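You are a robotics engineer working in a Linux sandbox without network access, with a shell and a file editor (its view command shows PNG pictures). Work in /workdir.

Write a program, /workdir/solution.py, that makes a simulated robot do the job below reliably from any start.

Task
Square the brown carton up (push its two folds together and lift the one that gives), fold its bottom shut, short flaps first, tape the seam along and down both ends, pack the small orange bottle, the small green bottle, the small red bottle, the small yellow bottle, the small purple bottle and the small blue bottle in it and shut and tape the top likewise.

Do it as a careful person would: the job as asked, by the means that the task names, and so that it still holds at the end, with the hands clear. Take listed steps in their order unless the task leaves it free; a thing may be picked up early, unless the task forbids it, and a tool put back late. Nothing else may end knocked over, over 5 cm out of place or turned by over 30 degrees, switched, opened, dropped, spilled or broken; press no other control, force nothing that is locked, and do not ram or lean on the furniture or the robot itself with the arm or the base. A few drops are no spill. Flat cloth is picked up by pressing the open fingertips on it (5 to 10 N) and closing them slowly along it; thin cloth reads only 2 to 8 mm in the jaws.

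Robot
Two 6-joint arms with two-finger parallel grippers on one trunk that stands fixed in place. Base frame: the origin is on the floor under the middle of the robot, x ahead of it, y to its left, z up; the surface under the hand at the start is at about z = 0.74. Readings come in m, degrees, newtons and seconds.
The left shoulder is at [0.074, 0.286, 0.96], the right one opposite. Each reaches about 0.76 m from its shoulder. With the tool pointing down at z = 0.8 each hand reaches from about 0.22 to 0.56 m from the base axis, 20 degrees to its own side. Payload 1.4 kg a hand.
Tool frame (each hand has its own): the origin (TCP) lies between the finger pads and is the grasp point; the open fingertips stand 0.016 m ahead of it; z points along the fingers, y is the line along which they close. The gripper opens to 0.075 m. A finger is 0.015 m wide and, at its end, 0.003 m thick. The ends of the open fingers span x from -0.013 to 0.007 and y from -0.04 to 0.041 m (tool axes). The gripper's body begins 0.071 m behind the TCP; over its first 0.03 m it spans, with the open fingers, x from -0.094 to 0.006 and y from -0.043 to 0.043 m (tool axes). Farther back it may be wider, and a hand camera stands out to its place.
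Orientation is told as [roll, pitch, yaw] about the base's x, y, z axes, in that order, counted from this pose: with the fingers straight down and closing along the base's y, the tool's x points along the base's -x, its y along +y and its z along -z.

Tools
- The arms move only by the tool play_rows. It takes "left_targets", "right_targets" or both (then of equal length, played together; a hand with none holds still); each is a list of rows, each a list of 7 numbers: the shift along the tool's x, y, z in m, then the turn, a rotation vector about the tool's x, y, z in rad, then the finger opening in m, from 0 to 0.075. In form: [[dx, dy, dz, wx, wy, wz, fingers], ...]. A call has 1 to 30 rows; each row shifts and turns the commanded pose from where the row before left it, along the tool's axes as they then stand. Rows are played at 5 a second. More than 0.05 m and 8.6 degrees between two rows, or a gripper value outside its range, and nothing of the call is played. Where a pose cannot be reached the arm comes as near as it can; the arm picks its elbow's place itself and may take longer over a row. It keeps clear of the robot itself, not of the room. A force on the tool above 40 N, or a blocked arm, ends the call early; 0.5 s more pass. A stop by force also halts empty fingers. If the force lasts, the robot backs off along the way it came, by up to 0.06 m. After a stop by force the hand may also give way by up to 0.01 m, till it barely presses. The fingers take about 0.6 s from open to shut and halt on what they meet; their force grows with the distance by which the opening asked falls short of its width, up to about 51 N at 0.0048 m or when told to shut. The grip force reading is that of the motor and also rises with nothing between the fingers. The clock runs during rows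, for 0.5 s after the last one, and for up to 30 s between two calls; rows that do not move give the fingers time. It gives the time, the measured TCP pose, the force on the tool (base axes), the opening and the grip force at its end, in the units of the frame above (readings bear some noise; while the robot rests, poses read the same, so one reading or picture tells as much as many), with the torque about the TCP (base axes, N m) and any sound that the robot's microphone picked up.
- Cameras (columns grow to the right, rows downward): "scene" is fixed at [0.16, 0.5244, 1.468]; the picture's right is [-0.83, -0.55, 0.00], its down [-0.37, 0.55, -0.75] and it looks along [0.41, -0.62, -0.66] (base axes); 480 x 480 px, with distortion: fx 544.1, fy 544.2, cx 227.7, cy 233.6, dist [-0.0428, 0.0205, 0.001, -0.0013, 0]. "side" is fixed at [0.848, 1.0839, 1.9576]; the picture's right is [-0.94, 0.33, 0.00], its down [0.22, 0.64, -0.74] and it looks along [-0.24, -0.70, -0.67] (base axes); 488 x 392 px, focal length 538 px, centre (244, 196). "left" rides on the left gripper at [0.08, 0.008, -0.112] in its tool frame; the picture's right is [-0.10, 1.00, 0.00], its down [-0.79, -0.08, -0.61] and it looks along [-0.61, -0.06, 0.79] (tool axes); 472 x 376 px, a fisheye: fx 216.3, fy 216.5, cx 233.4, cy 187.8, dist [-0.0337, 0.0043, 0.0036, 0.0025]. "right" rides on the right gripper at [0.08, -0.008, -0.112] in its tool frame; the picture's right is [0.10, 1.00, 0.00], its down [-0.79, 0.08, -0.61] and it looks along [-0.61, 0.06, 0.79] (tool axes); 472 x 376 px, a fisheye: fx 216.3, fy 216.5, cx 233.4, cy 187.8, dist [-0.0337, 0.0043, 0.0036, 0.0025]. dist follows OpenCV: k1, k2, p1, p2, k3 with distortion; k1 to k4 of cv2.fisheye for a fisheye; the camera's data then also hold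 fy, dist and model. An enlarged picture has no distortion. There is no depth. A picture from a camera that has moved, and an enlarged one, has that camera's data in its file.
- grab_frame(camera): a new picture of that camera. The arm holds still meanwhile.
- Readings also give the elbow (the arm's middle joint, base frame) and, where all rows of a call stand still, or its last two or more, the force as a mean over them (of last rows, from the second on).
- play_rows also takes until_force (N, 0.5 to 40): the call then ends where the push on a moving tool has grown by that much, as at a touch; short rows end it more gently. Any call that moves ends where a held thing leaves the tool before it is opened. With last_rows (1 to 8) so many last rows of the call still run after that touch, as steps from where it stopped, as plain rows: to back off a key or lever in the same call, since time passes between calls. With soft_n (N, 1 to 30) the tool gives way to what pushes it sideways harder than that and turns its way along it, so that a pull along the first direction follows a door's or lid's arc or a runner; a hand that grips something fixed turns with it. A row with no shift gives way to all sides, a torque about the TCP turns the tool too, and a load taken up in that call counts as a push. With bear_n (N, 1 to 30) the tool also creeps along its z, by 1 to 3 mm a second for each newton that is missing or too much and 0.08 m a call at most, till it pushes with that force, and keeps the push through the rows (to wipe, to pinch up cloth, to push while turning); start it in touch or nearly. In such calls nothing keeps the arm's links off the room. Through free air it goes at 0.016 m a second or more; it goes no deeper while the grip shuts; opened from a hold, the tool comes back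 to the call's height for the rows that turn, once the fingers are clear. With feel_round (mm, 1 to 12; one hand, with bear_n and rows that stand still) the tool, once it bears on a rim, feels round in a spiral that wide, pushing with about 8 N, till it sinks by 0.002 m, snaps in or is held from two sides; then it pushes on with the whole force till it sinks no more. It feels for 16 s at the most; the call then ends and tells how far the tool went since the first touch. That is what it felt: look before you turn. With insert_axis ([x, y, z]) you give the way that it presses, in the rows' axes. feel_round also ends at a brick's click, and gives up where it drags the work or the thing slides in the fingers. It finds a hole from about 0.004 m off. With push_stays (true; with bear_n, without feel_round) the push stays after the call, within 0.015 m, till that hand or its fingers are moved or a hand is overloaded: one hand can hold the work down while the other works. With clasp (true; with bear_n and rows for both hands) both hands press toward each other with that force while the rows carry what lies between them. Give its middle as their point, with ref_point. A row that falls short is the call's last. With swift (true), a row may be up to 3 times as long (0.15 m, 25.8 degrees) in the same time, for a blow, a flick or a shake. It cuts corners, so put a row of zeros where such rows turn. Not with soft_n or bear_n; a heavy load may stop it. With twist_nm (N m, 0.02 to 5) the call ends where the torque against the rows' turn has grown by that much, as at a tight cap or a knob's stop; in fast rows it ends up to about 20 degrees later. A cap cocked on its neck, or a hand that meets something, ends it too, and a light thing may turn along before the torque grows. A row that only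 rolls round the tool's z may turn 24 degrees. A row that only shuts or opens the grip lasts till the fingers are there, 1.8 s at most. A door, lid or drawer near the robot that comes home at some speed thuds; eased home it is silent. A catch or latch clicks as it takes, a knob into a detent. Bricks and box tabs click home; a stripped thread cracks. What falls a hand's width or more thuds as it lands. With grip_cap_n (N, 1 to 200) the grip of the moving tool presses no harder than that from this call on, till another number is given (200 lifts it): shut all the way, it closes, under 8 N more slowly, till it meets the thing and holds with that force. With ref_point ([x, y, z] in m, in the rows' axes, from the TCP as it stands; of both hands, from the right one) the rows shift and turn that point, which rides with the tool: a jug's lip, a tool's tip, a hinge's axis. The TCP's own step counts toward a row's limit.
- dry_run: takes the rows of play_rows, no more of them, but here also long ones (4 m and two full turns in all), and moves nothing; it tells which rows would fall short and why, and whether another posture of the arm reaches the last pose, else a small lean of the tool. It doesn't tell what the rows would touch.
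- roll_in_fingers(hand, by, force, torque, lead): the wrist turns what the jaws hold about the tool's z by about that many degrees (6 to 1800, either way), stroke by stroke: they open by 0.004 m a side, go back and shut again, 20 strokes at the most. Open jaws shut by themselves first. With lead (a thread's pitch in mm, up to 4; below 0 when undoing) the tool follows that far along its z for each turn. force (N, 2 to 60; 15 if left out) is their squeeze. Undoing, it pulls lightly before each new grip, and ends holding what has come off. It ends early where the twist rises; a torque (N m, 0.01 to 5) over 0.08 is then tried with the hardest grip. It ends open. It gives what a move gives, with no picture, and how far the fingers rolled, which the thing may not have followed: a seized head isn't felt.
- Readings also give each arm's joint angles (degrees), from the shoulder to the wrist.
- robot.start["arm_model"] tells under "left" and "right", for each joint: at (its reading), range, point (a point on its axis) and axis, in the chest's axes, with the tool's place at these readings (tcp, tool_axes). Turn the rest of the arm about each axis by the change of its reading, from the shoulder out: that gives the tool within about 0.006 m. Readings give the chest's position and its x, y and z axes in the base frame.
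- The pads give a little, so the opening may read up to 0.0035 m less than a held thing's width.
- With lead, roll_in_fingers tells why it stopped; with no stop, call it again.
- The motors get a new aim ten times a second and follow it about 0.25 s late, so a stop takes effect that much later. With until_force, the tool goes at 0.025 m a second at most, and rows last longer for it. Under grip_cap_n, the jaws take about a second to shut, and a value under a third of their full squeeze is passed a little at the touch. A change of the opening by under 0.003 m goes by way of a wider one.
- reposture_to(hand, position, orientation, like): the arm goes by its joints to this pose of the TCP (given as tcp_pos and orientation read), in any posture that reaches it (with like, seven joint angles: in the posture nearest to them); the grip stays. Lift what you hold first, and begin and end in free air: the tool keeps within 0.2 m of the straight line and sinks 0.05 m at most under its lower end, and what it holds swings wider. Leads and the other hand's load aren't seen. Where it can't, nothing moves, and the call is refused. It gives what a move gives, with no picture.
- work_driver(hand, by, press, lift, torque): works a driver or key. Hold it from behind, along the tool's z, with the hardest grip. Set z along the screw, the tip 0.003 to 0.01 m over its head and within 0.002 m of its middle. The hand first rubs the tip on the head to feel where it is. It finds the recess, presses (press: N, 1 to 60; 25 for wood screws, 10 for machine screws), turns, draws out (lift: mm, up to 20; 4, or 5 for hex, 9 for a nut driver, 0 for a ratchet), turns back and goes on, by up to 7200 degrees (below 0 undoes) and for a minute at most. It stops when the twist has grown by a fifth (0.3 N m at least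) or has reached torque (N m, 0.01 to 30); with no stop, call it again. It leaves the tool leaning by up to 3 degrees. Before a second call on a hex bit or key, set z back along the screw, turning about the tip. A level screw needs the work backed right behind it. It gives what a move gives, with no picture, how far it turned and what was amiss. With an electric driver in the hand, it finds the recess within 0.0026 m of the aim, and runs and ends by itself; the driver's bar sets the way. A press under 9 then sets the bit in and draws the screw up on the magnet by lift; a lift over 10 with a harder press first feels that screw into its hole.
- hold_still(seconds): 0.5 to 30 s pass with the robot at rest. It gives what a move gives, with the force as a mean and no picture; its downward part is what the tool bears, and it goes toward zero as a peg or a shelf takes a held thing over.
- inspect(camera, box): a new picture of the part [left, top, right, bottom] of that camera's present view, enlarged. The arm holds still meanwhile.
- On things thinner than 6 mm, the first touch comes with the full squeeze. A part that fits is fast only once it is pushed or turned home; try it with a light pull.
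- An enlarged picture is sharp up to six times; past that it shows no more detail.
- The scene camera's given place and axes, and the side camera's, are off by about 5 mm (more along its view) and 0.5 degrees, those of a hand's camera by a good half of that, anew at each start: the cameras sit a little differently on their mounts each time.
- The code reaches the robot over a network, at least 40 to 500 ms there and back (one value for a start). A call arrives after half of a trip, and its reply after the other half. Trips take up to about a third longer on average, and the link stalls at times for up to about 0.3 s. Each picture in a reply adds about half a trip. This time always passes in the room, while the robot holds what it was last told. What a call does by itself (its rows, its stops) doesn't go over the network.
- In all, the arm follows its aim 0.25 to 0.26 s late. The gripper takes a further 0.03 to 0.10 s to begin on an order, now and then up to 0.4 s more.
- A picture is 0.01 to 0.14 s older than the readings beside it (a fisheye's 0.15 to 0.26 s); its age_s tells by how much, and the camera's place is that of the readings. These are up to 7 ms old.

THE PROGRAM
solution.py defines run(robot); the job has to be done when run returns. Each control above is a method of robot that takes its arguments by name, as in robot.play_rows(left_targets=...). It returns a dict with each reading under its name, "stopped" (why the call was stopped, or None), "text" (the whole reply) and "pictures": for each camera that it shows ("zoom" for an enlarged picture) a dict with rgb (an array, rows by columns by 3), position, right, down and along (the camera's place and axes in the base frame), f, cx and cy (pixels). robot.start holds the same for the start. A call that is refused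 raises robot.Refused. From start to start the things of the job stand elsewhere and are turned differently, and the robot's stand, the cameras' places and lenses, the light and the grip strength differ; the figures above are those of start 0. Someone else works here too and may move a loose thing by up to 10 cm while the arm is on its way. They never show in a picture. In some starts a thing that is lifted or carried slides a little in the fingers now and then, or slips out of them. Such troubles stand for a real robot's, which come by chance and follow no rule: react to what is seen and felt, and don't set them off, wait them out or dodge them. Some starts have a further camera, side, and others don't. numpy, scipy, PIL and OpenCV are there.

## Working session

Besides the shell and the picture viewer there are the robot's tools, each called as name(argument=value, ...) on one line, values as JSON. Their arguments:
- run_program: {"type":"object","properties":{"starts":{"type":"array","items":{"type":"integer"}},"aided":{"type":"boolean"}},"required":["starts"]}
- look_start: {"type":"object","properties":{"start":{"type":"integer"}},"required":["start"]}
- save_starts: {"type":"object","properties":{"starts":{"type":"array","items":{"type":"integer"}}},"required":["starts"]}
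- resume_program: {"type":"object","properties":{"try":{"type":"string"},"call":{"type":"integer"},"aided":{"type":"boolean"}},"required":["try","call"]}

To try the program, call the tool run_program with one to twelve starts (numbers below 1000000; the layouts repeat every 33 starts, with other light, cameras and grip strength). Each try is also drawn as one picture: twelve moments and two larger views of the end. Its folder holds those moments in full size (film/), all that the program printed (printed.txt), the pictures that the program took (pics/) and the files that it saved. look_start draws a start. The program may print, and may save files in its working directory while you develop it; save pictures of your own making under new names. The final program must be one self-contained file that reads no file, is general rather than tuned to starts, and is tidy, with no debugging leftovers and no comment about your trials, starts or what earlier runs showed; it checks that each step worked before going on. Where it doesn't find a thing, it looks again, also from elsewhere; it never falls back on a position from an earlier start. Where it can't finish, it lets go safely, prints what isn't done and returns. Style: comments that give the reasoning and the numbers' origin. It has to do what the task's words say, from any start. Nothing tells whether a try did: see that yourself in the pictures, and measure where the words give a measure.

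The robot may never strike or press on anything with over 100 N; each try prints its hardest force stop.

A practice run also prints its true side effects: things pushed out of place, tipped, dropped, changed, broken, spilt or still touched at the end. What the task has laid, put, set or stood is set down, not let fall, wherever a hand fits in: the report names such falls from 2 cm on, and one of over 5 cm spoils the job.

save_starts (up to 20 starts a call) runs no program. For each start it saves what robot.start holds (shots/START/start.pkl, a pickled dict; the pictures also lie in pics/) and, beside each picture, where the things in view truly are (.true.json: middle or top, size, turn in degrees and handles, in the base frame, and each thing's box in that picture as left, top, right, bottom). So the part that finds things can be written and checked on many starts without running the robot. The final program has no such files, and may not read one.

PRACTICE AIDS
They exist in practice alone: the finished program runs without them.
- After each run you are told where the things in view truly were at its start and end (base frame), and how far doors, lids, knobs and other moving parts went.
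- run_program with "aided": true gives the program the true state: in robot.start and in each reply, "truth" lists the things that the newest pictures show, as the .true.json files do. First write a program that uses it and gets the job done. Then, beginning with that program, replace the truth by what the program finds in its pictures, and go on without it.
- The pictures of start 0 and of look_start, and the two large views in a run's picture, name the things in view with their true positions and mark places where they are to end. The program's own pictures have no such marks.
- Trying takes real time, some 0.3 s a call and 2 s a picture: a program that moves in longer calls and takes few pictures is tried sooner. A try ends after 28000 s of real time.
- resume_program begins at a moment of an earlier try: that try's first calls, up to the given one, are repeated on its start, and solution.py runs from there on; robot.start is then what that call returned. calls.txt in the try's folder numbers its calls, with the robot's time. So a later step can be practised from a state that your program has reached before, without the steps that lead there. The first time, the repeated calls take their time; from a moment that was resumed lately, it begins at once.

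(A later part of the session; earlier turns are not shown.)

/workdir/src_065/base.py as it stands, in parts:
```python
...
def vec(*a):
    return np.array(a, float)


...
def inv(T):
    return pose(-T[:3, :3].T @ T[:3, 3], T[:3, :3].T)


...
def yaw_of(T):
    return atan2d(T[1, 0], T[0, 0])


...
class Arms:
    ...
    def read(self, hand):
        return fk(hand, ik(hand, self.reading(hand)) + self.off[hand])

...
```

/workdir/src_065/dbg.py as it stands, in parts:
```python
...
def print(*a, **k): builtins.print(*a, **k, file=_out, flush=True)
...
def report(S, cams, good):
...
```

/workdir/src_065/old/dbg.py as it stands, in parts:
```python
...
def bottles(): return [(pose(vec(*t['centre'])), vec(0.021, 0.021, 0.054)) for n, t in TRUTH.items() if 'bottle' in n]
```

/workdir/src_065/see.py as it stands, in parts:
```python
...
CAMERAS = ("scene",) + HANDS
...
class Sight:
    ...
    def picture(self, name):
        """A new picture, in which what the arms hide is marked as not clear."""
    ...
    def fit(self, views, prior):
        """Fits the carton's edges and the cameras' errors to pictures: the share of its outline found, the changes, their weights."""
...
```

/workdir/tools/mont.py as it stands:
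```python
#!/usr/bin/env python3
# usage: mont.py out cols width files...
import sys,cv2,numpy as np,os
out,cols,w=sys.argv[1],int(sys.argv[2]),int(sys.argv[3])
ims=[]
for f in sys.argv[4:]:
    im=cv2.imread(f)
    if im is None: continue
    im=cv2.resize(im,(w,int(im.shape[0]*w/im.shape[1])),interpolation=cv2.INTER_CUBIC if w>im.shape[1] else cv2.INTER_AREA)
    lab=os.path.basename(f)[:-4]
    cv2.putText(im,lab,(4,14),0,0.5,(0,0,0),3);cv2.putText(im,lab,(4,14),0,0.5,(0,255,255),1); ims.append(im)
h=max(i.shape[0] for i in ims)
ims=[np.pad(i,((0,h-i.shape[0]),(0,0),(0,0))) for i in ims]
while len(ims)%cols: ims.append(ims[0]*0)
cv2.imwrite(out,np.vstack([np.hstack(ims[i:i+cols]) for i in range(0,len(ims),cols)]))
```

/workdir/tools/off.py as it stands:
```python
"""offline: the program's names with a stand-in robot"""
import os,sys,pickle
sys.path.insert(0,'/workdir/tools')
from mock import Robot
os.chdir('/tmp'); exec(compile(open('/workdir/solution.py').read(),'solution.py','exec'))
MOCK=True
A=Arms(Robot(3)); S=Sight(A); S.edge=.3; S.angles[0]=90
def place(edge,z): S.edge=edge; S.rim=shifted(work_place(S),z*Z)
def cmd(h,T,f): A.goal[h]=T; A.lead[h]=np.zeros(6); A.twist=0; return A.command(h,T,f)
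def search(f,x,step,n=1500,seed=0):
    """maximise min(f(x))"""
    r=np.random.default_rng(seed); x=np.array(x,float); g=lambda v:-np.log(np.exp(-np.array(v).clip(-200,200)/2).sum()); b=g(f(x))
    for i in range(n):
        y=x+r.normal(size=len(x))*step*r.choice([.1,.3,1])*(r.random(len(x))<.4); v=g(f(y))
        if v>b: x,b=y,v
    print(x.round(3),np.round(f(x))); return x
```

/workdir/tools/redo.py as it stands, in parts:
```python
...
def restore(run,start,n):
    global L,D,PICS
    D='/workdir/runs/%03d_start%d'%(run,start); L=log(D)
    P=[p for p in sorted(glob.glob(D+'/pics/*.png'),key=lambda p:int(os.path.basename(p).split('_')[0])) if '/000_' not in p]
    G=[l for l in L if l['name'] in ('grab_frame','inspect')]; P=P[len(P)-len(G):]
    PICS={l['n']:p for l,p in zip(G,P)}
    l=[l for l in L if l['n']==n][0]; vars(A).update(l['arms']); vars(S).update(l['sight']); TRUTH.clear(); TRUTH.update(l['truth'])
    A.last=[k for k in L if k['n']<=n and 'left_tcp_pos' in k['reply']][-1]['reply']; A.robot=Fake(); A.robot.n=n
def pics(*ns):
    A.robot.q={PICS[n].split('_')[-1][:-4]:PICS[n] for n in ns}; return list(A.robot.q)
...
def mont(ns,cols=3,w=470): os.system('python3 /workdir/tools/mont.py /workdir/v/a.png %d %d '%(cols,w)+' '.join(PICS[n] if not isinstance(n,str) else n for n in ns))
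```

View /workdir/v/a.png

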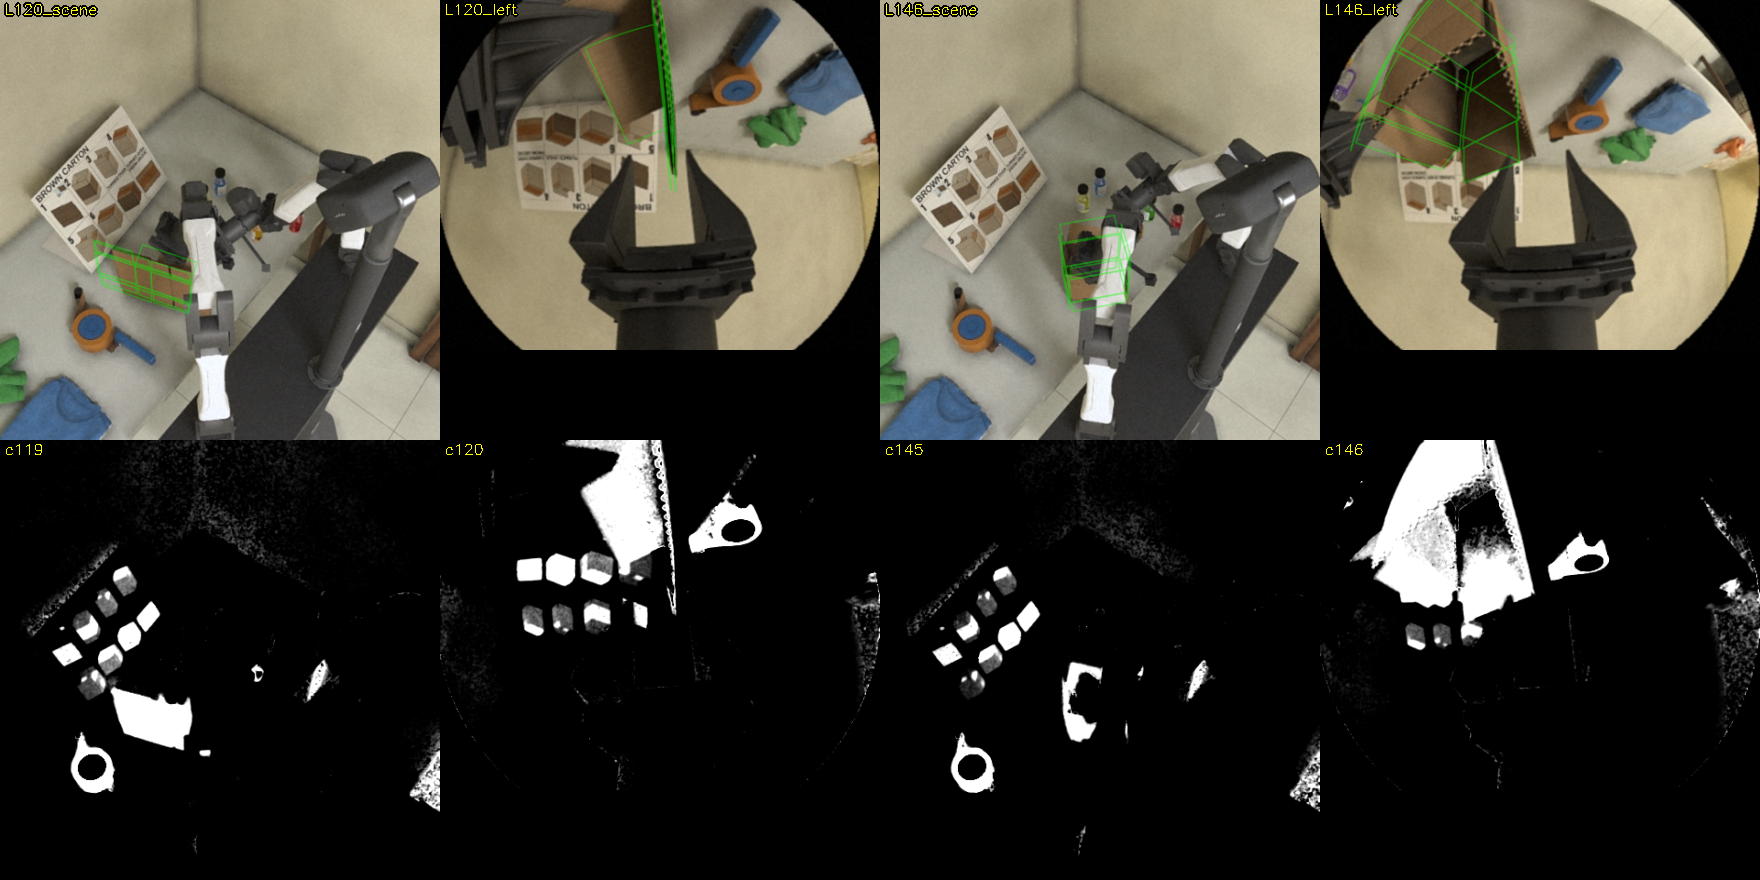

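```bash
cd /workdir/tools; cat > /tmp/a.py <<'E'
exec(open('redo.py').read())
restore(65,2023,119)
print(S.rim[:3,3].round(3), yaw_of(S.rim), S.angles.round(), len(S.maybe))
names=pics(119,120); A.robot.n=900
import inspect as I
rim,ang=S.rim,S.angles
def views(): return {n:S.picture(n) for n in names}
V=views()
def prior(shift=1.5,turn=6,angles=(1,0,0,5,0),lift=.8):
    p=np.diag(np.r_[shift, shift, lift, 5 * lift, 5 * lift, turn, angles, np.zeros(22)] ** 2 + 1e-6)
    drift = np.r_[np.zeros(6), np.tile(vec(0.3, 0.3, 0.3, 0.8, 0.8, 0.8), 2)] * np.repeat([n in names for n in CAMERAS], 6)
    p[15:,15:]=S.doubt+np.diag(drift**2); return np.linalg.inv(p)
for vs in (V,{'scene':V['scene']},{'left':V['left']}):
  for sh in (1.5,.7):
    r=S.fit(vs,prior(sh)); print(list(vs),sh,round(r[0],2),r[1][:11].round(1),r[1][15:27].round(1))
os.chdir('/tmp'); report(S,V,0); mont(['/tmp/L900_scene.png','/tmp/L900_left.png',D+'/L111_right.png',D+'/L111_scene.png'],2,700)
E
python3 /tmp/a.py 2>&1 | tail -12; grep -h "look#" ../runs/065_start2023/out.txt | head -8 | cut -c1-150; for d in ../runs/06[45]_*; do grep -h -A3 "^stood" $d/out.txt | grep "look#\|refind" | head -2 | cut -c1-100; done
```

```text
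[0.44  0.065 0.925] -160.0 [  2.   0.  -0. -66.   0.   0.   0.   0.   0.] 0
['scene', 'left'] 1.5 0.38 [ 4.1  2.3  0.7  0.9 -3.4  0.3 -0.9  0.   0.  -3.4  0. ] [-0.1 -0.   0.   0.  -0.  -0.1 -0.1  0.1  0.1 -0.7  0.8  0.5]
['scene', 'left'] 0.7 0.82 [-0.5  0.3  0.3 -0.6  0.5  0.6 -0.9 -0.   0.  -0.4  0. ] [ 0.  -0.  -0.  -0.  -0.  -0.  -0.   0.1 -0.1 -0.8  0.3  0. ]
['scene'] 1.5 0.32 [  3.1   3.2  -0.2  -3.7   3.1 -18.8  -0.2   0.    0.    1.5  -0. ] [-0.1 -0.1  0.   0.  -0.  -0.   0.1  0.  -0.   0.   0.   0.1]
['scene'] 0.7 0.79 [ 0.3  0.4 -0.1 -1.3  2.2 -1.4 -0.2 -0.   0.  -0.   0. ] [-0.  -0.   0.   0.  -0.  -0.   0.1  0.  -0.   0.   0.   0. ]
['left'] 1.5 0.7 [-1.1  0.4  0.3 -0.2  1.8  0.7 -1.  -0.   0.   0.6  0. ] [ 0.  -0.  -0.  -0.  -0.  -0.  -0.   0.1  0.  -0.3  0.1  0. ]
['left'] 0.7 0.73 [-0.5  0.3  0.2 -0.8  2.2  0.6 -0.8 -0.   0.   0.1  0. ] [ 0.  -0.  -0.  -0.  -0.  -0.   0.   0.2 -0.1 -0.7  0.1  0.1]
  look#900 sl q0 K(0.440 0.065 0.925; -160) 2 0 -0 -66 0 0 0 0 0 err(16 -5 4; -1) [-0.3 -0.1 -0.2 -2.1 -1.8 -2. ]
  look#17 sr q0.96 K(0.461 0.028 0.745; -129) 2 0 0 0 0 0 0 -0 -0 err(8 4 -0; 1) [-0.1  0.2 -0.4 -1.2 -0.6  0.4]
  look#21 slr q0.95 K(0.467 0.023 0.745; -129) 2 0 0 0 0 0 0 0 0 err(14 -0 -0; 1) [-0.1 -1.8 -0.4 -1.2 -1.1 -0.7] [-0.7  0.6 -0.5 -1.6 -0.6 -0. ]
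  look#61 lr q0.94 K(0.467 0.020 0.745; -130) 2 0 -0 0 0 0 0 0 0 err(14 -5 -0; 0) [-0.4 -0.2 -0.5 -2.2 -1.7 -1.4] [-1.3  0.3 -0.5 -1.4 -0.8 -0.4]
  look#74 slr q0.95 K(0.429 0.034 0.745; -86) 2 0 -0 0 0 0 0 0 0 err(14 -4 -0; 0) [-0.2 -0.2 -0.5 -2.3 -1.7 -1.2] [-1.   0.5 -0.4 -1.3 -0.6  0. ]
  look#80 lr q0.94 K(0.427 0.033 0.745; -86) 2 0 -0 0 0 0 0 0 0 err(13 -5 -0; -0) [-0.1 -0.2 -0.3 -2.1 -1.5 -1.5] [-1.1  0.3 -0.4 -1.1 -0.8 -0.1]
  look#105 lr q0.95 K(0.412 0.037 0.745; -90) 2 0 -0 -67 0 0 0 0 0 err(10 -5 -0; -0) [-0.1 -0.1 -0.3 -1.9 -1.6 -1.5] [-1.1  0.4 -0.3 -0.9 -0.9 -0.3]
  look#111 sr q0.94 K(0.416 0.039 0.745; -90) 2 0 -0 -66 0 0 0 0 0 err(14 -3 -0; -0) [-1.4  0.5 -0.5 -1.  -0.7  0.1]
  look#120 sl q0.38 K(0.481 0.088 0.932; -160) 1 0 0 -70 0 0 0 0 0 err(-39 -25 7; -1) [-0.4 -0.1 -0.1 -2.8 -0.9 -1.5]
  look#184 sl q0.86 K(0.485 0.040 0.929; -161) 1 0 0 -61 0 0 0 -0 0 err(-5 -1 4; -1) [ 0.5  0.3  0. 
  look#149 sl q0.82 K(0.439 0.065 0.920; -159) 1 -0 0 -66 0 0 -0 0 0 err(5 -7 -1; -0) [ 1.3 -0.3  0.
   refind scene 0.41 0.33
   refind left 0.41 0.31
  look#149 sl q0.82 K(0.439 0.069 0.926; -160) 1 0 0 -64 0 0 0 -0 0 err(0 6 5; 1) [-0.1  0.6 -0.4  1
  look#126 sl q0.82 K(0.438 0.068 0.926; -161) 2 0 0 -62 0 0 0 -0 0 err(0 7 4; 0) [-1.   0.8 -0.6  1
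  look#134 sl q0.88 K(0.440 0.066 0.927; -161) 3 -0 0 -52 0 0 0 -0 0 err(-5 6 2; 0) [-1.2  1.  -0.2 
  look#155 sl q0.88 K(0.455 0.057 0.924; -160) 2 -0 0 -68 0 0 0 -0 0 err(-3 3 2; -0) [ 0.1  0.3 -0.6
  look#205 sl q0.8 K(0.437 0.070 0.928; -159) 1 0 0 -61 -0 0 -0 0 0 err(-4 -4 6; 0) [-0.7 -0.1  0.7 
  look#159 sl q0.94 K(0.494 0.035 0.927; -161) 2 0 0 -61 0 0 0 -0 0 err(1 6 3; -0) [-0.4  0.8 -0.9  
  look#132 sl q0.89 K(0.439 0.068 0.926; -161) 2 0 0 -65 0 0 0 -0 0 err(-8 4 4; -1) [-0.4  0.8 -0.3 
  look#143 sl q0.94 K(0.442 0.069 0.926; -161) 3 0 0 -66 0 0 0 0 0 err(11 11 4; 1) [-0.6  0.4 -0.2 -
  look#186 sl q0.88 K(0.441 0.068 0.930; -160) 1 -0 0 -65 0 0 -0 0 0 err(-3 -2 5; -1) [ 1.  -0.1  0.
   refind scene 0.38 0.46
   refind left 0.38 0.31
  look#128 sl q0.84 K(0.440 0.068 0.926; -161) 2 0 0 -63 0 0 0 -0 0 err(0 7 3; 0) [-0.7  0.5 -0.4  1
  look#147 sl q0.85 K(0.441 0.071 0.931; -158) 2 -0 0 -63 -0 0 -0 0 0 err(-3 -2 8; -0) [-0.8  0.1  0
  look#124 sl q0.89 K(0.437 0.070 0.928; -160) 1 -0 -0 -67 0 0 0 -0 0 err(9 -0 7; -0) [-0.6  0.4 -0.
  look#165 sl q0.81 K(0.438 0.065 0.922; -160) 2 0 0 -63 0 0 0 -0 0 err(-1 -2 -0; -0) [-0.7  0.8 -0.
  look#148 sl q0.89 K(0.436 0.071 0.923; -158) 2 -0 0 -69 -0 0 -0 0 0 err(1 -4 -1; 0) [ 0.5 -0.   0.
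  look#162 sl q0.89 K(0.443 0.073 0.925; -161) 1 0 -0 -69 0 0 0 -0 0 err(8 9 3; 1) [-3.   1.2 -1.3  
  look#194 sl q0.86 K(0.460 0.058 0.924; -160) 1 0 0 -64 0 0 -0 -0 0 err(-3 -8 3; -1) [ 1.5 -0.8  0.
  look#141 sl q0.75 K(0.439 0.077 0.928; -161) 1 -0 0 -64 0 0 0 -0 -0 err(2 7 5; -1) [-1.3  0.9 -0.1
  look#150 sl q0.89 K(0.436 0.070 0.925; -159) 2 0 0 -67 0 0 0 -0 0 err(-1 6 3; 1) [-1.   0.4 -0.4  
  look#291 sl q0.9 K(0.453 0.060 0.928; -160) 2 0 -0 -63 0 0 -0 0 0 err(3 12 5; 1) [-2.5  1.4 -1.2  
  look#210 sl q0.92 K(0.460 0.059 0.927; -160) 1 0 0 -64 0 0 -0 0 0 err(-2 5 6; -1) [-1.4  0.3  0.  
```

View /workdir/v/a.png

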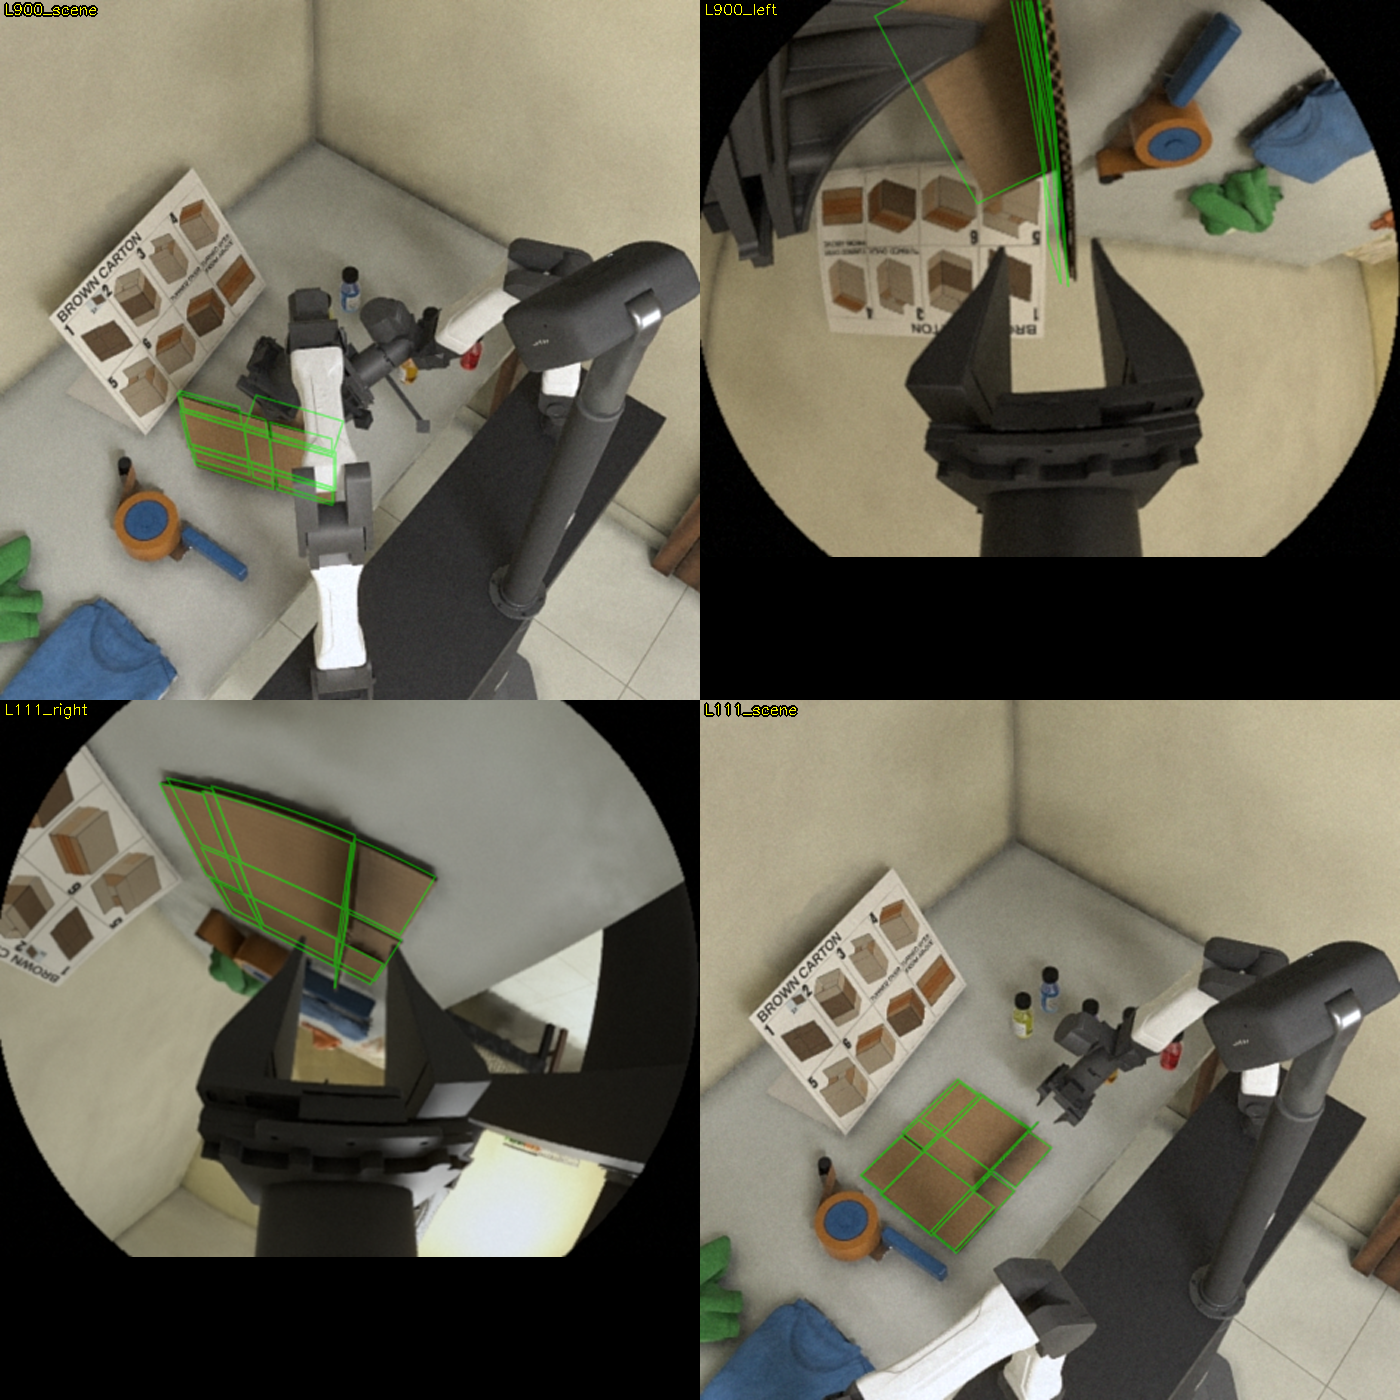

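```bash
cd /workdir; grep -B9 -A6 "Trouble" runs/065_start2076/out.txt | cut -c1-200; echo; grep -B12 -A8 "Trouble" runs/065_start2060/out.txt | cut -c1-200; echo;  grep -B7 -A12 "Trouble" runs/065_start2070/out.txt | cut -c1-200
```

```text
  look#156 slr q0.96 K(0.524 0.048 0.745; 11) 2 0 -0 -0 0 0 -0 0 0 err(4 4 -0; 1) [-1.6  1.3 -2.   2.5 -0.6  3.3] [ 0.8 -0.2  0.6 -2.2  1.1 -0.5]
  look#162 lr q0.92 K(0.525 0.046 0.745; 11) 2 0 -0 -0 0 0 -0 0 0 err(4 3 -0; 1) [-1.7  1.2 -2.2  2.7 -0.6  3.1] [ 0.7 -0.2  0.7 -2.4  0.6 -0.9]
dragged #168 | l e(8 -2 3; -0 -2 -0) F(-1.4 1.3 2.0) w0.0 | r e(1 -1 2; 0 -0 0) F(4.7 -0.2 5.8) w0.0 | C [0.46, 0.112, 0.742] y-34 t0 W2
  look#175 slr q0.94 K(0.474 0.034 0.745; -35) 2 -0 -0 -0 0 0 -0 0 0 err(3 6 -0; 1) [-1.8  1.2 -2.   2.6 -0.7  3. ] [ 0.6 -0.3  0.7 -2.4  0.9 -1. ]
  look#181 lr q0.94 K(0.476 0.033 0.745; -35) 2 -0 -0 0 0 0 -0 0 0 err(6 4 -0; 1) [-1.8  1.2 -2.   2.1 -0.6  2.8] [ 0.6 -0.4  0.7 -2.5  0.6 -1. ]
dragged #187 | l e(17 -2 5; -0 -4 0) F(-2.0 1.8 1.6) w0.0 | r e(4 -2 2; 0 -1 -0) F(4.0 0.0 6.7) w0.0 | C [0.489, 0.117, 0.744] y-63 t2 W2
  look#194 slr q0.95 K(0.463 0.045 0.745; -65) 2 -0 -0 0 0 0 -0 0 0 err(4 5 -0; 1) [-1.7  1.3 -2.   2.3 -0.7  3.1] [ 0.6 -0.4  1.  -2.6  0.8 -0.7]
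  look#200 lr q0.95 K(0.464 0.043 0.745; -65) 2 -0 -0 0 0 0 -0 0 0 err(5 3 -0; 1) [-1.9  1.4 -2.1  2.2 -0.8  3.1] [ 0.6 -0.5  1.1 -2.8  0.7 -0.8]
!! 204 stopped in row 4 (right hand): the force on the tool passed its limit at 40 N (the readings are from after the stop); th [] [0.0252 0.0549]
Trouble: the force on the tool passed its limit at 40 N (the readings are from after the stop).
end #204 | l e(-0 -0 -0; 0 0 0) F(0.0 0.5 -0.9) w0.0 | r e(-0 -0 -0; 0 0 0) F(-0.2 0.1 0.8) w0.0 | C [0.492, 0.115, 0.743] y-66 t1 W2
   anchored left 214 [0.001 0.141] None
   anchored right 216 [0.    0.193] None
   refind None 0.96 0.96
  look#218 s q0.96 K(0.460 0.045 0.745; -67) 2 -0 -0 0 0 0 -0 0 0 err(4 6 -0; 1)
  look#223 slr q0.96 K(0.461 0.044 0.745; -66) 2 -0 -0 2 0 0 -0 0 0 err(5 5 0; 2) [-1.9  1.4 -2.3  2.7 -0.8  3.1] [ 0.6 -0.6  0.9 -3.   0.3 -0.6]

  spot#468 right r(-14 5; 1.11) b(-6 -2; 1.00)
  spot#469 scene p(-3 5; 1.04) o(-4 4; 1.05) r(-3 5; 1.06) g(-2 5; 1.04) b(-4 4; 0.98) y(-3 5; 1.05)
  spot#471 right r(-13 4; 1.09) b(-6 -3; 0.99)
  spot#473 right r(-13 4; 1.09) b(-6 -3; 0.99)
  spot#474 scene p(-3 5; 1.04) o(-4 4; 1.05) r(-3 5; 1.06) g(-2 5; 1.04) b(-4 4; 0.99) y(-3 4; 1.05)
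  spot#476 right r(-14 5; 1.12) b(-5 -2; 1.00)
  spot#478 right r(-14 5; 1.12) b(-6 -2; 1.00)
  spot#479 scene p(-3 4; 1.04) o(-4 4; 1.05) r(-3 5; 1.06) g(-2 4; 1.04) b(-4 4; 0.98) y(-3 4; 1.05)
  spot#481 right r(-13 3; 1.09) b(-6 -4; 0.99)
  spot#483 right r(-12 3; 1.09) b(-6 -4; 0.99)
  spot#484 scene p(-3 5; 1.04) o(-4 4; 1.05) r(-3 5; 1.06) g(-2 5; 1.04) b(-4 4; 0.99) y(-3 4; 1.05)
  spot#486 right r(-13 4; 1.12) b(-5 -2; 0.99)
Trouble: the orange bottle could not be gripped.
end #486 | l e(-0 -0 -1; -0 0 -0) F(0.5 -1.2 -0.6) w74.9 | r e(-2 1 -3; 0 1 0) F(1.0 -1.1 0.1) w69.9 | C [0.4, 0.068, 0.804] y21 t90 bB90 W86
   refind None 0.79 0.79
  look#495 s q0.79 K(0.422 0.018 0.868; -159) 92 1 -0 3 -3 90 90 90 90 err(0 2 2; -0)
  look#500 slr q0.79 K(0.422 0.018 0.869; -159) 93 3 1 2 -3 90 90 90 90 err(-1 2 2; -0) [-1.4  0.1 -0.   1.4 -1.2 -1.6] [-1.   0.9 -1.4  2.4 -0.7  3.6]
  spot#503 right g(-0 2; 1.00) y(-0 1; 1.00)
  spot#504 scene o(-4 4; 1.05) r(-3 6; 1.06) g(-2 5; 1.04) b(-4 5; 0.98) y(-3 5; 1.05)
  look#508 sr q0.87 K(0.422 0.018 0.869; -160) 93 2 -0 3 -3 90 90 90 90 err(0 2 2; -1) [-1.2  0.9 -1.3  2.3 -0.5  3.5]
  spot#509 scene p(-3 5; 1.06) o(-4 4; 1.06) r(-3 6; 1.05) g(-2 5; 1.03) b(-4 5; 0.98) y(-3 5; 1.05)

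   taped 0.33 [2.5 2.5 2.5 2.1 1.1 1.3 2.1 2.2 2.2]
   taped 0.43 [1.6 1.6 1.6 1.6 1.7 1.7 1.6 1.7 1.7]
   taped 0.33 [2.6 2.6 2.6 2.5 2.5 2.6 2.5 2.5 2.4]
== 6return_gun @826 t=1305
   gun [-0.003  0.015  0.   ] 1
lifted #834 | l e(2 4 4; 1 -1 0) F(0.0 1.4 -4.9) w21.8 | C [0.39, 0.078, 0.804] y20 t90 bT90 W86 fT90 lB90 lT90 rT90 | G [0.314, 0.318, 0.772] y65 t1
put #843 | l e(-17 -0 -15; 0 3 0) F(-0.2 -0.2 1.3) w59.8 | C [0.39, 0.078, 0.804] y20 t90 bT90 W86 fT90 lB90 lT90 rT90
Trouble: the tape gun is not back in its place.
end #845 | l e(-20 4 -14; 1 5 1) F(-0.1 0.8 -1.2) w59.8 | r e(-0 4 -5; 0 0 1) F(0.0 -0.9 0.1) w75.0 | C [0.39, 0.078, 0.804] y20 t90 bT90 W86 fT90 lB90 lT90 rT90
   refind None 0.92 0.91
   refind None 0.92 0.92
   refind None 0.92 0.93
   refind None 0.92 0.94
  look#854 s q0.92 K(0.415 0.032 0.868; -160) 94 88 88 64 58 90 90 90 90 err(2 6 2; -0)
  look#859 slr q0.86 K(0.415 0.030 0.869; -158) 92 83 85 87 53 90 90 90 90 err(2 4 2; 2) [-2.1 -0.2 -0.6  2.  -1.2  3.2] [-0.3  0.3 -1.8  1.5 -1.  -1.7]
  spot#862 right
   gun [-0.002  0.01   0.   ] 1
lifted #874 | l e(-2 0 -0; 0 1 0) F(0.2 0.2 -4.2) w21.8 | C [0.39, 0.078, 0.804] y20 t90 bT90 W86 fB90 fT90 lT90 | G [0.48, 0.324, 0.794] y1 t1
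put #878 | l e(-0 -1 -0; 0 -0 -0) F(-0.2 -0.4 0.9) w59.8 | C [0.39, 0.078, 0.804] y20 t90 bT90 W86 fB90 fT90 lT90
== 7next @883 t=1414
```

```bash
cd /workdir; awk '/^def work_place/{f=1} /^def sweep_flap/{f=0} f' src/job1.py
```

```text
def work_place(S):
    """The rim's level pose while the carton stands: well on the table, and where both wrists keep 15 degrees from their limits."""
    return blend(pose(vec(0.415, 0.02, 0), rot(Z, -155)), pose(vec(0.47, -0.014, 0), rot(Z, -158)), ramp(S.edge, 0.32, 0.4))


def pressing(hand, p):
    """A fingertip on p, as upright as the reach allows."""
    return aimed(hand, p, np.interp(reach(hand, p), (0.42, 0.62), (10, 35)))


def drags(S):
    """The ways on which the flat carton's middle is dragged to lie before the robot, bottom flaps toward it, 50 degrees at a time."""
    start, beside = flat(S) @ pose(WIDE * X), S.gun[1, 3] - 0.085
    end, turn = vec(max(0.48, S.edge + 0.145), np.clip(beside - 0.14, -0.015, 0.075), TABLE), wrap(-88 - yaw_of(start))
    if abs(turn) < 10 and np.abs(end - start[:3, 3]).max() < 0.022:
        return []
    way, count = [], 1 + int(abs(turn) / 50)
    for s in np.linspace(0, 1, 12 * count + 1):
        M = pose(start[:3, 3] + s * (end - start[:3, 3]), rot(Z, yaw_of(start) + s * turn))
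        # Its corners swing out as it turns, and have to pass the gun.
        over = apply(M, grid((-0.135, 0.135), (-0.118, 0.118), 0))[:, 1].max() - beside
        way.append(shifted(M, -np.clip(over, 0, 0.2 * min(s, 1 - s)) * Y))
    return [way[12 * k:12 * k + 13] for k in range(count)]


def dragging(hand, way):
    spot = way[len(way) // 2][1, :3] * SIDE[hand] * 0.085 + 0.01 * Z
    return [pressing(hand, apply(M, spot)) for M in way]


def lay_ready(A, S):
    for _ in range(6):
        if not drags(S):
            return
        for hand in HANDS:
            A.travel(hand, shifted(dragging(hand, drags(S)[0])[0], 0.05 * Z), 0)
        S.look(*HANDS, angles=np.zeros(5))
        for way in drags(S)[:1]:
            poses = {hand: dragging(hand, way) for hand in HANDS}
            A.both(*(shifted(poses[hand][0], 0.02 * Z) for hand in HANDS), speed=0.08)
            A.both(*(poses[hand][0] for hand in HANDS), (-5 * Z, -5 * Z), speed=0.04)
            # The pads grip the card twice as well as the card grips the table, which holds back with half the push.
            A.play({hand: [(b, 0, 2.5 * unit(apply(b, TIP) - apply(a, TIP) + 1e-6) - 5 * Z) for a, b in zip(p, p[1:])] for hand, p in poses.items()})
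            state(A, "dragged")  # DBG
            A.ease_off(*HANDS)
            A.both(*(shifted(A.goal[hand], 0.06 * Z) for hand in HANDS), speed=0.08)
            S.rim = way[-1] @ inv(way[0]) @ S.rim
            S.look(*CAMERAS, shift=2.5, turn=12, angles=np.zeros(5))
    raise Trouble("the flat carton does not come along")


# The point of the tool that goes to the middle of a bottle's cap: the fingertips then reach just past the cap.
CAP_GRIP = vec(0, 0, 0.009)


def cap_grip(A, cap, leans):
    """The roomiest grip on a cap, as straight from the shoulder as may be. leans tells for each lean how much room counts."""
    free = A.freedom("right", 0.06)
    grips = [(at(cap, reaching("right", cap, lean, turn), CAP_GRIP), most) for lean, most in leans.items() for turn in (0, 20, -20, 45, -45)]
    rooms = [min(most, *((free(U) * vec(1, 1, 1, 0.3)).min() for U in (T, hover(T), shifted(T, 0.02 * Z)))) for T, most in grips]
    return grips[np.argmax(rooms)][0]


def hover(T):
    return shifted(backed(T, 0.05), 0.015 * Z)


def grip_bottle(A, S, colour, foot, T):
    """Grips the bottle at the pose foot with the tool at T, and lifts it. Returns the tool's pose as seen from the foot, or None after a miss."""
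    A.move("right", backed(T, 0.035), speed=0.08)
    A.settle("right")
    A.move("right", T, speed=0.05)
    A.settle("right", 0.003)
    hold = inv(foot) @ A.read("right")
    if 0.024 < A.fingers("right", 0) < 0.045 or MOCK:
        state(A, "gripped " + colour, ["right"])  # DBG
        # The closing fingers have drawn the bottle to their middle.
        hold = hold @ pose(apply(inv(hold), hold[2, 3] * Z)[1] * Y)
        S.taken["right"] = colour, foot[:3, 3], T
        A.carry("right", np.c_[apply(inv(hold), grid(0, 0, (0.02, 0.045, 0.07))), np.full(3, 0.024)], weight=1.0, middle=apply(inv(hold), 0.045 * Z))
        S.bottles.pop(colour, None)
        A.move("right", shifted(T, 0.025 * Z), speed=0.06)
        return hold
    A.fingers("right", 0.065)
    A.move("right", hover(T))
    return None


def take_bottle(A, S, colour, leans):
    """Takes a standing bottle by its cap. Fingers that shut on nothing have most likely passed over it, so they go deeper then."""
    deeper = 0.0
    for again in range(6):
        if colour not in S.bottles:
            find_bottles(A, S)
        guess = S.bottles.pop(colour)
        T = cap_grip(A, guess, leans)
        S.bottles[colour] = guess
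        A.travel("right", backed(hover(T), 0.03 * (again % 2)), 0.07)
        cap = spot_bottles(S, S.view("right")).get(colour)
        if cap is None:
            del S.bottles[colour]
        elif np.linalg.norm(cap - guess) < 0.035 and (again or margin("right", hover(shifted(T, cap - guess))) > 4):
            hold = grip_bottle(A, S, colour, pose(vec(*cap[:2], TABLE)), backed(shifted(T, cap - guess), -deeper))
            if hold is not None:
                return hold
            deeper = min(deeper + 0.005, 0.01)
    raise Trouble("the %s bottle could not be gripped" % colour)


def set_bottle(A, T, opening, slack=1.0):
    A.move("right", T, push=-3.5 * Z, speed=0.03)
    state(A, "down", ["right"])  # DBG
    check(A.miss("right")[2] > -slack, "the bottle does not go down")
    A.load["right"] = 0.0, NONE
    A.ease_off("right")
    A.fingers("right", opening)
    A.carry("right")


def stand_bottle(A, S, colour, foot, T):
    """Stands the held bottle on the point foot of the table, where the tool's pose T puts it."""
    A.travel("right", shifted(T, 0.025 * Z))
    A.settle("right", 0.004)
    set_bottle(A, T, 0.065)
    S.bottles[colour] = level(foot) + CAP_LEVEL * Z
    A.move("right", hover(A.goal["right"]), speed=0.08)
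    if colour not in spot_bottles(S, S.view("right")):
        A.move("right", hover(A.goal["right"]), speed=0.08)
        overlook(A, S, "right", foot[1])
        del S.bottles[colour]


def busy(S):
    """Balls that cover what the carton and the right hand sweep below the height of the caps."""
    balls = [(apply(work_place(S), [vec(0, 0.05, TABLE)]), [0.158])]
    if lies_flat(S):
        ways = drags(S)
        last = ways[-1][-1] if ways else flat(S) @ pose(WIDE * X)
        sheet = grid(np.linspace(-0.135, 0.135, 8), np.linspace(-0.118, 0.118, 7), 0.05)
        grip = grid(np.linspace(0.05, 0.25, 6), np.linspace(-0.19, -0.07, 4), 0.05)
        balls += [(P, np.zeros(len(P))) for P in [apply(last, grip)] + [apply(M, sheet) for M in sum(ways, [last])]]
        balls += [body("right", T) for way in ways for T in dragging("right", way)[::3]]
    return [np.concatenate(part) for part in zip(*balls)]


def spare(swept, p):
    """How far a bottle at p is from being in the way, or too far off to be gripped from above."""
    return min(room(swept, [bottle_solid(p)]), 0.565 - reach("right", p))


def free_spot(A, S, holds, turns, wide, for_good=False):
    """The best pose on the table for a bottle that needs so wide a gap to the others, and that the tool has to hold in each of holds."""
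    swept, carton, free, origin = busy(S), S.solids(), A.freedom("right", 0.06), A.tip("right")

    def merit(P):
        foot = P[:3, 3]
        aside = np.clip(spare(swept, foot) - 0.015, -1 if for_good else 0.01, 0.025)
        least = min(aside, room((foot[None], wide - ROUND), carton), *(np.linalg.norm(level(cap - foot)) - wide for cap in S.bottles.values()))
        rooms = [(free(shifted(P @ hold, 0.025 * Z)) * vec(1, 1, 1, 0.5)).min() for hold in holds] if least > 0 else [least - 1]
        return min(least, *rooms) - 0.02 * np.linalg.norm(foot - origin)

    feet = grid(S.edge + np.arange(0.05, 0.33, 0.015), np.arange(-0.42, 0, 0.015), TABLE)
    best = max((pose(p, rot(Z, bearing("right", p) + turn - atan2d(*holds[0][1::-1, 2]))) for p in feet for turn in turns), key=merit)
    print("   spot", origin.round(3), best[:3, 3].round(3), round(merit(best), 3), ik("right", best @ holds[0]).round())  # DBG
    return best


def make_room(A, S):
    """Stands those bottles aside that are in the way."""
    swept = busy(S)
    for _ in range(9):
        amiss = [colour for colour, cap in S.bottles.items() if spare(swept, cap) < (0.022 if lies_flat(S) and colour not in S.moved else 0.004)]
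        if not amiss:
            return
        colour = min(amiss, key=lambda c: reach("right", S.bottles[c]))
        hold = take_bottle(A, S, colour, dict.fromkeys((20, 30, 40, 50, 60), 0.02))
        P = free_spot(A, S, [hold], (0, 30, -30), 0.055, for_good=True)
        stand_bottle(A, S, colour, P[:3, 3], P @ hold)
        S.moved.append(colour)
        if colour not in S.bottles:
            find_bottles(A, S)
    raise Trouble("there is no room for the bottles")


def body_grip(lean, flip, aside=0):
    """The tool's pose on a lying bottle's body, with the wrist leaning toward the cap. Leaning aside adds reach, till a finger meets the table."""
    return at(vec(-0.008, 0, ROUND + abs(aside) / 7000), rot(X, aside) @ rot(Y, lean) @ rot(Z, flip) @ DOWN, 0.005 * Z)


def raise_bottle(A, S, colour, least):
    """Stands a fallen bottle up. That takes a grip from the cap's side; where the arm does not get there, it first lays the bottle better."""
    guess, free = S.fallen.pop(colour), A.freedom("right", 0.06)

    def over(T):
        return shifted(backed(T, 0.06), 0.08 * Z)

    def merit(grip):
        T = guess @ body_grip(*grip)
        return min(0.012, *((free(U) * vec(1, 1, 1, 0.5)).min() for U in (shifted(T, 0.005 * Z), hover(T), over(T)))) + 0.007 * (grip[0] > 30)

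    lean, flip, aside = best = max(grid((45, 36, 56, 15, -5, -20, -35, -50), (0, 180), (0, 14, -14, 26, -26)), key=merit)
    print("   raise", colour, best, round(merit(best), 3), ik("right", guess @ body_grip(*best)).round())  # DBG
    grip, S.fallen[colour], near = body_grip(lean, flip, aside), guess, np.r_[guess[:2, 3], yaw_of(guess)]
    check(merit(best) > -0.025, "the hand does not get to the fallen %s bottle" % colour)
    A.travel("right", over(guess @ grip), 0.06 if aside else 0.07)
    del S.fallen[colour]
    cam = S.view("right")
    if colour not in spot_bottles(S, cam):
        spot_fallen(S, [cam, cam, S.view("scene")], colour, near - (0.04, 0.04, 35), near + (0.04, 0.04, 35), least)
    if colour not in S.fallen or (gap(S.fallen[colour], guess) > vec(0.025, 15)).any():
        return
    M, turns = S.fallen.pop(colour), (0, 40, -40, 70, -70, 95, -95)
    laid = None if lean > 30 else free_spot(A, S, [grip, body_grip(45, 180), over(body_grip(45, 180))], turns, 0.09) @ grip
    hold = grip_bottle(A, S, colour, M @ pose(vec(-TALL / 2, 0, ROUND), rot(Y, 90)), M @ grip)
    if hold is None:
        return
    if laid is None:
        P = free_spot(A, S, [hold], turns, 0.07)
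        stand_bottle(A, S, colour, P[:3, 3], P @ hold)
    else:
        A.travel("right", shifted(laid, 0.025 * Z))
        set_bottle(A, laid, 0.06)
        A.move("right", hover(A.goal["right"]), speed=0.05)
        S.fallen[colour] = laid @ inv(grip)
```

```bash
cd /workdir/tools; cat > /tmp/a.py <<'E'
exec(open('redo.py').read())
restore(65,2076,200)
for l in L:
    if 196<=l['n']<=205 and 'left_tcp_pos' in l['reply']:
        r=l['reply']; print(l['n'],l['name'],r['left_tcp_pos'],r['right_tcp_pos'],r['left_ft_force'],r['right_ft_force'],np.round(r['left_joint angles']),np.round(r['right_joint angles']))
print([l for l in L if l['n']==204][0]['reply']['stopped'])
print(S.edge, [(k,PICS[k].split('/')[-1]) for k in PICS if 196<k<212])
a=[PICS[k] for k in PICS if 204<k<208]
restore(65,2060,473)
print({k:v.round(3) for k,v in S.bottles.items()}, A.read('right')[:3,3].round(3))
a+=[PICS[471],PICS[473]]
restore(65,2070,843)
for l in L:
    if 834<=l['n']<=845 and 'left_tcp_pos' in l['reply']:
        r=l['reply']; print(l['n'],l['name'],r['left_tcp_pos'],r['left_ft_force'],r['left_grip_width'],np.round(r['left_joint angles']), l['truth'].get('blue tape gun',{}).get('centre'))
print(S.gun_home[:3,3])
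a+=[PICS[845]]
mont(a,3,500)
E
python3 /tmp/a.py 2>&1 | tail -40
```

```text
196 play_rows [0.4971, 0.1477, 0.8171] [0.4716, -0.0187, 0.8157] [2.9, 0.0, 0.6] [-0.5, -1.0, -1.0] [20. 42.  0. 83. 36. 91. -3.] [34. 50.  0. 69. 42. 90.  1.]
198 play_rows [0.497, 0.1473, 0.8174] [0.524, -0.0222, 0.8128] [3.0, -0.4, 0.1] [-2.6, -1.5, 0.2] [20. 42.  0. 83. 36. 91. -3.] [31. 54.  0. 64. 36. 89.  1.]
202 play_rows [0.4995, 0.1438, 0.795] [0.5265, -0.0251, 0.7814] [1.1, -0.7, 1.4] [0.0, 1.0, 1.4] [20. 45.  0. 85. 32. 91. -3.] [30. 58.  0. 66. 32. 90.  1.]
204 play_rows [0.4912, 0.1477, 0.7712] [0.5223, -0.0281, 0.7657] [0.0, 0.5, -0.9] [-0.2, 0.1, 0.8] [20. 47.  0. 86. 30. 91. -3.] [30. 59.  0. 66. 31. 90.  1.]
stopped in row 4 (right hand): the force on the tool passed its limit at 40 N (the readings are from after the stop); the commanded pose is now the measured one
0.3430000000000002 [(199, '228_left.png'), (200, '229_right.png'), (205, '234_zoom.png'), (206, '235_left.png'), (207, '236_right.png')]
{'green': array([ 0.352, -0.324,  0.84 ]), 'red': array([ 0.506, -0.38 ,  0.84 ]), 'blue': array([ 0.526, -0.295,  0.84 ]), 'purple': array([ 0.355, -0.45 ,  0.84 ]), 'yellow': array([ 0.424, -0.284,  0.84 ])} [ 0.537 -0.376  0.908]
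834 play_rows [0.3085, 0.2679, 0.797] [0.0, 1.4, -4.9] 0.0218 [ 16.   8.   0. 142.  23. 116.  74.] [0.314, 0.318, 0.772]
835 play_rows [0.406, 0.299, 0.796] [0.6, 0.5, -2.8] 0.0218 [  1.  18.   0. 132.   3.  90.  -3.] [0.449, 0.317, 0.771]
836 play_rows [0.4077, 0.3048, 0.7929] [-1.0, -1.7, 0.3] 0.0218 [ -0.  18.   0. 133.   1.  90.  -4.] [0.452, 0.32, 0.769]
837 play_rows [0.4074, 0.3037, 0.7929] [-0.2, -0.1, 2.6] 0.0218 [ -0.  18.   0. 133.   1.  90.  -4.] [0.452, 0.32, 0.769]
838 play_rows [0.4071, 0.304, 0.7928] [0.9, 0.0, 4.1] 0.0218 [ -0.  18.   0. 133.   1.  90.  -4.] [0.452, 0.32, 0.769]
839 play_rows [0.407, 0.3035, 0.7926] [0.9, -0.7, 3.6] 0.0218 [ -0.  18.   0. 133.   1.  90.  -4.] [0.452, 0.32, 0.769]
840 play_rows [0.4069, 0.3037, 0.7924] [-0.7, -0.5, 4.9] 0.0218 [ -0.  18.   0. 133.   1.  90.  -4.] [0.452, 0.32, 0.769]
841 play_rows [0.4258, 0.3064, 0.7892] [-7.0, -0.8, 26.1] 0.0218 [ -0.  20.   0. 133.  -6.  90.  -4.] [0.472, 0.322, 0.769]
842 play_rows [0.4402, 0.3069, 0.7909] [-1.3, -0.9, 4.5] 0.0218 [ -0.  23.   0. 128.  -1.  90.  -4.] [0.486, 0.323, 0.769]
843 play_rows [0.4115, 0.3066, 0.7743] [0.0, 0.2, 0.4] 0.0598 [ -0.  25.   0. 127.   5.  90.  -4.] [0.486, 0.323, 0.769]
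844 play_rows [0.3614, 0.3078, 0.8449] [-0.1, 0.8, -1.2] 0.0598 [ -0.   5.   0. 132.  22.  91.  -4.] [0.486, 0.323, 0.769]
[0.4547 0.3334 0.769 ]
```

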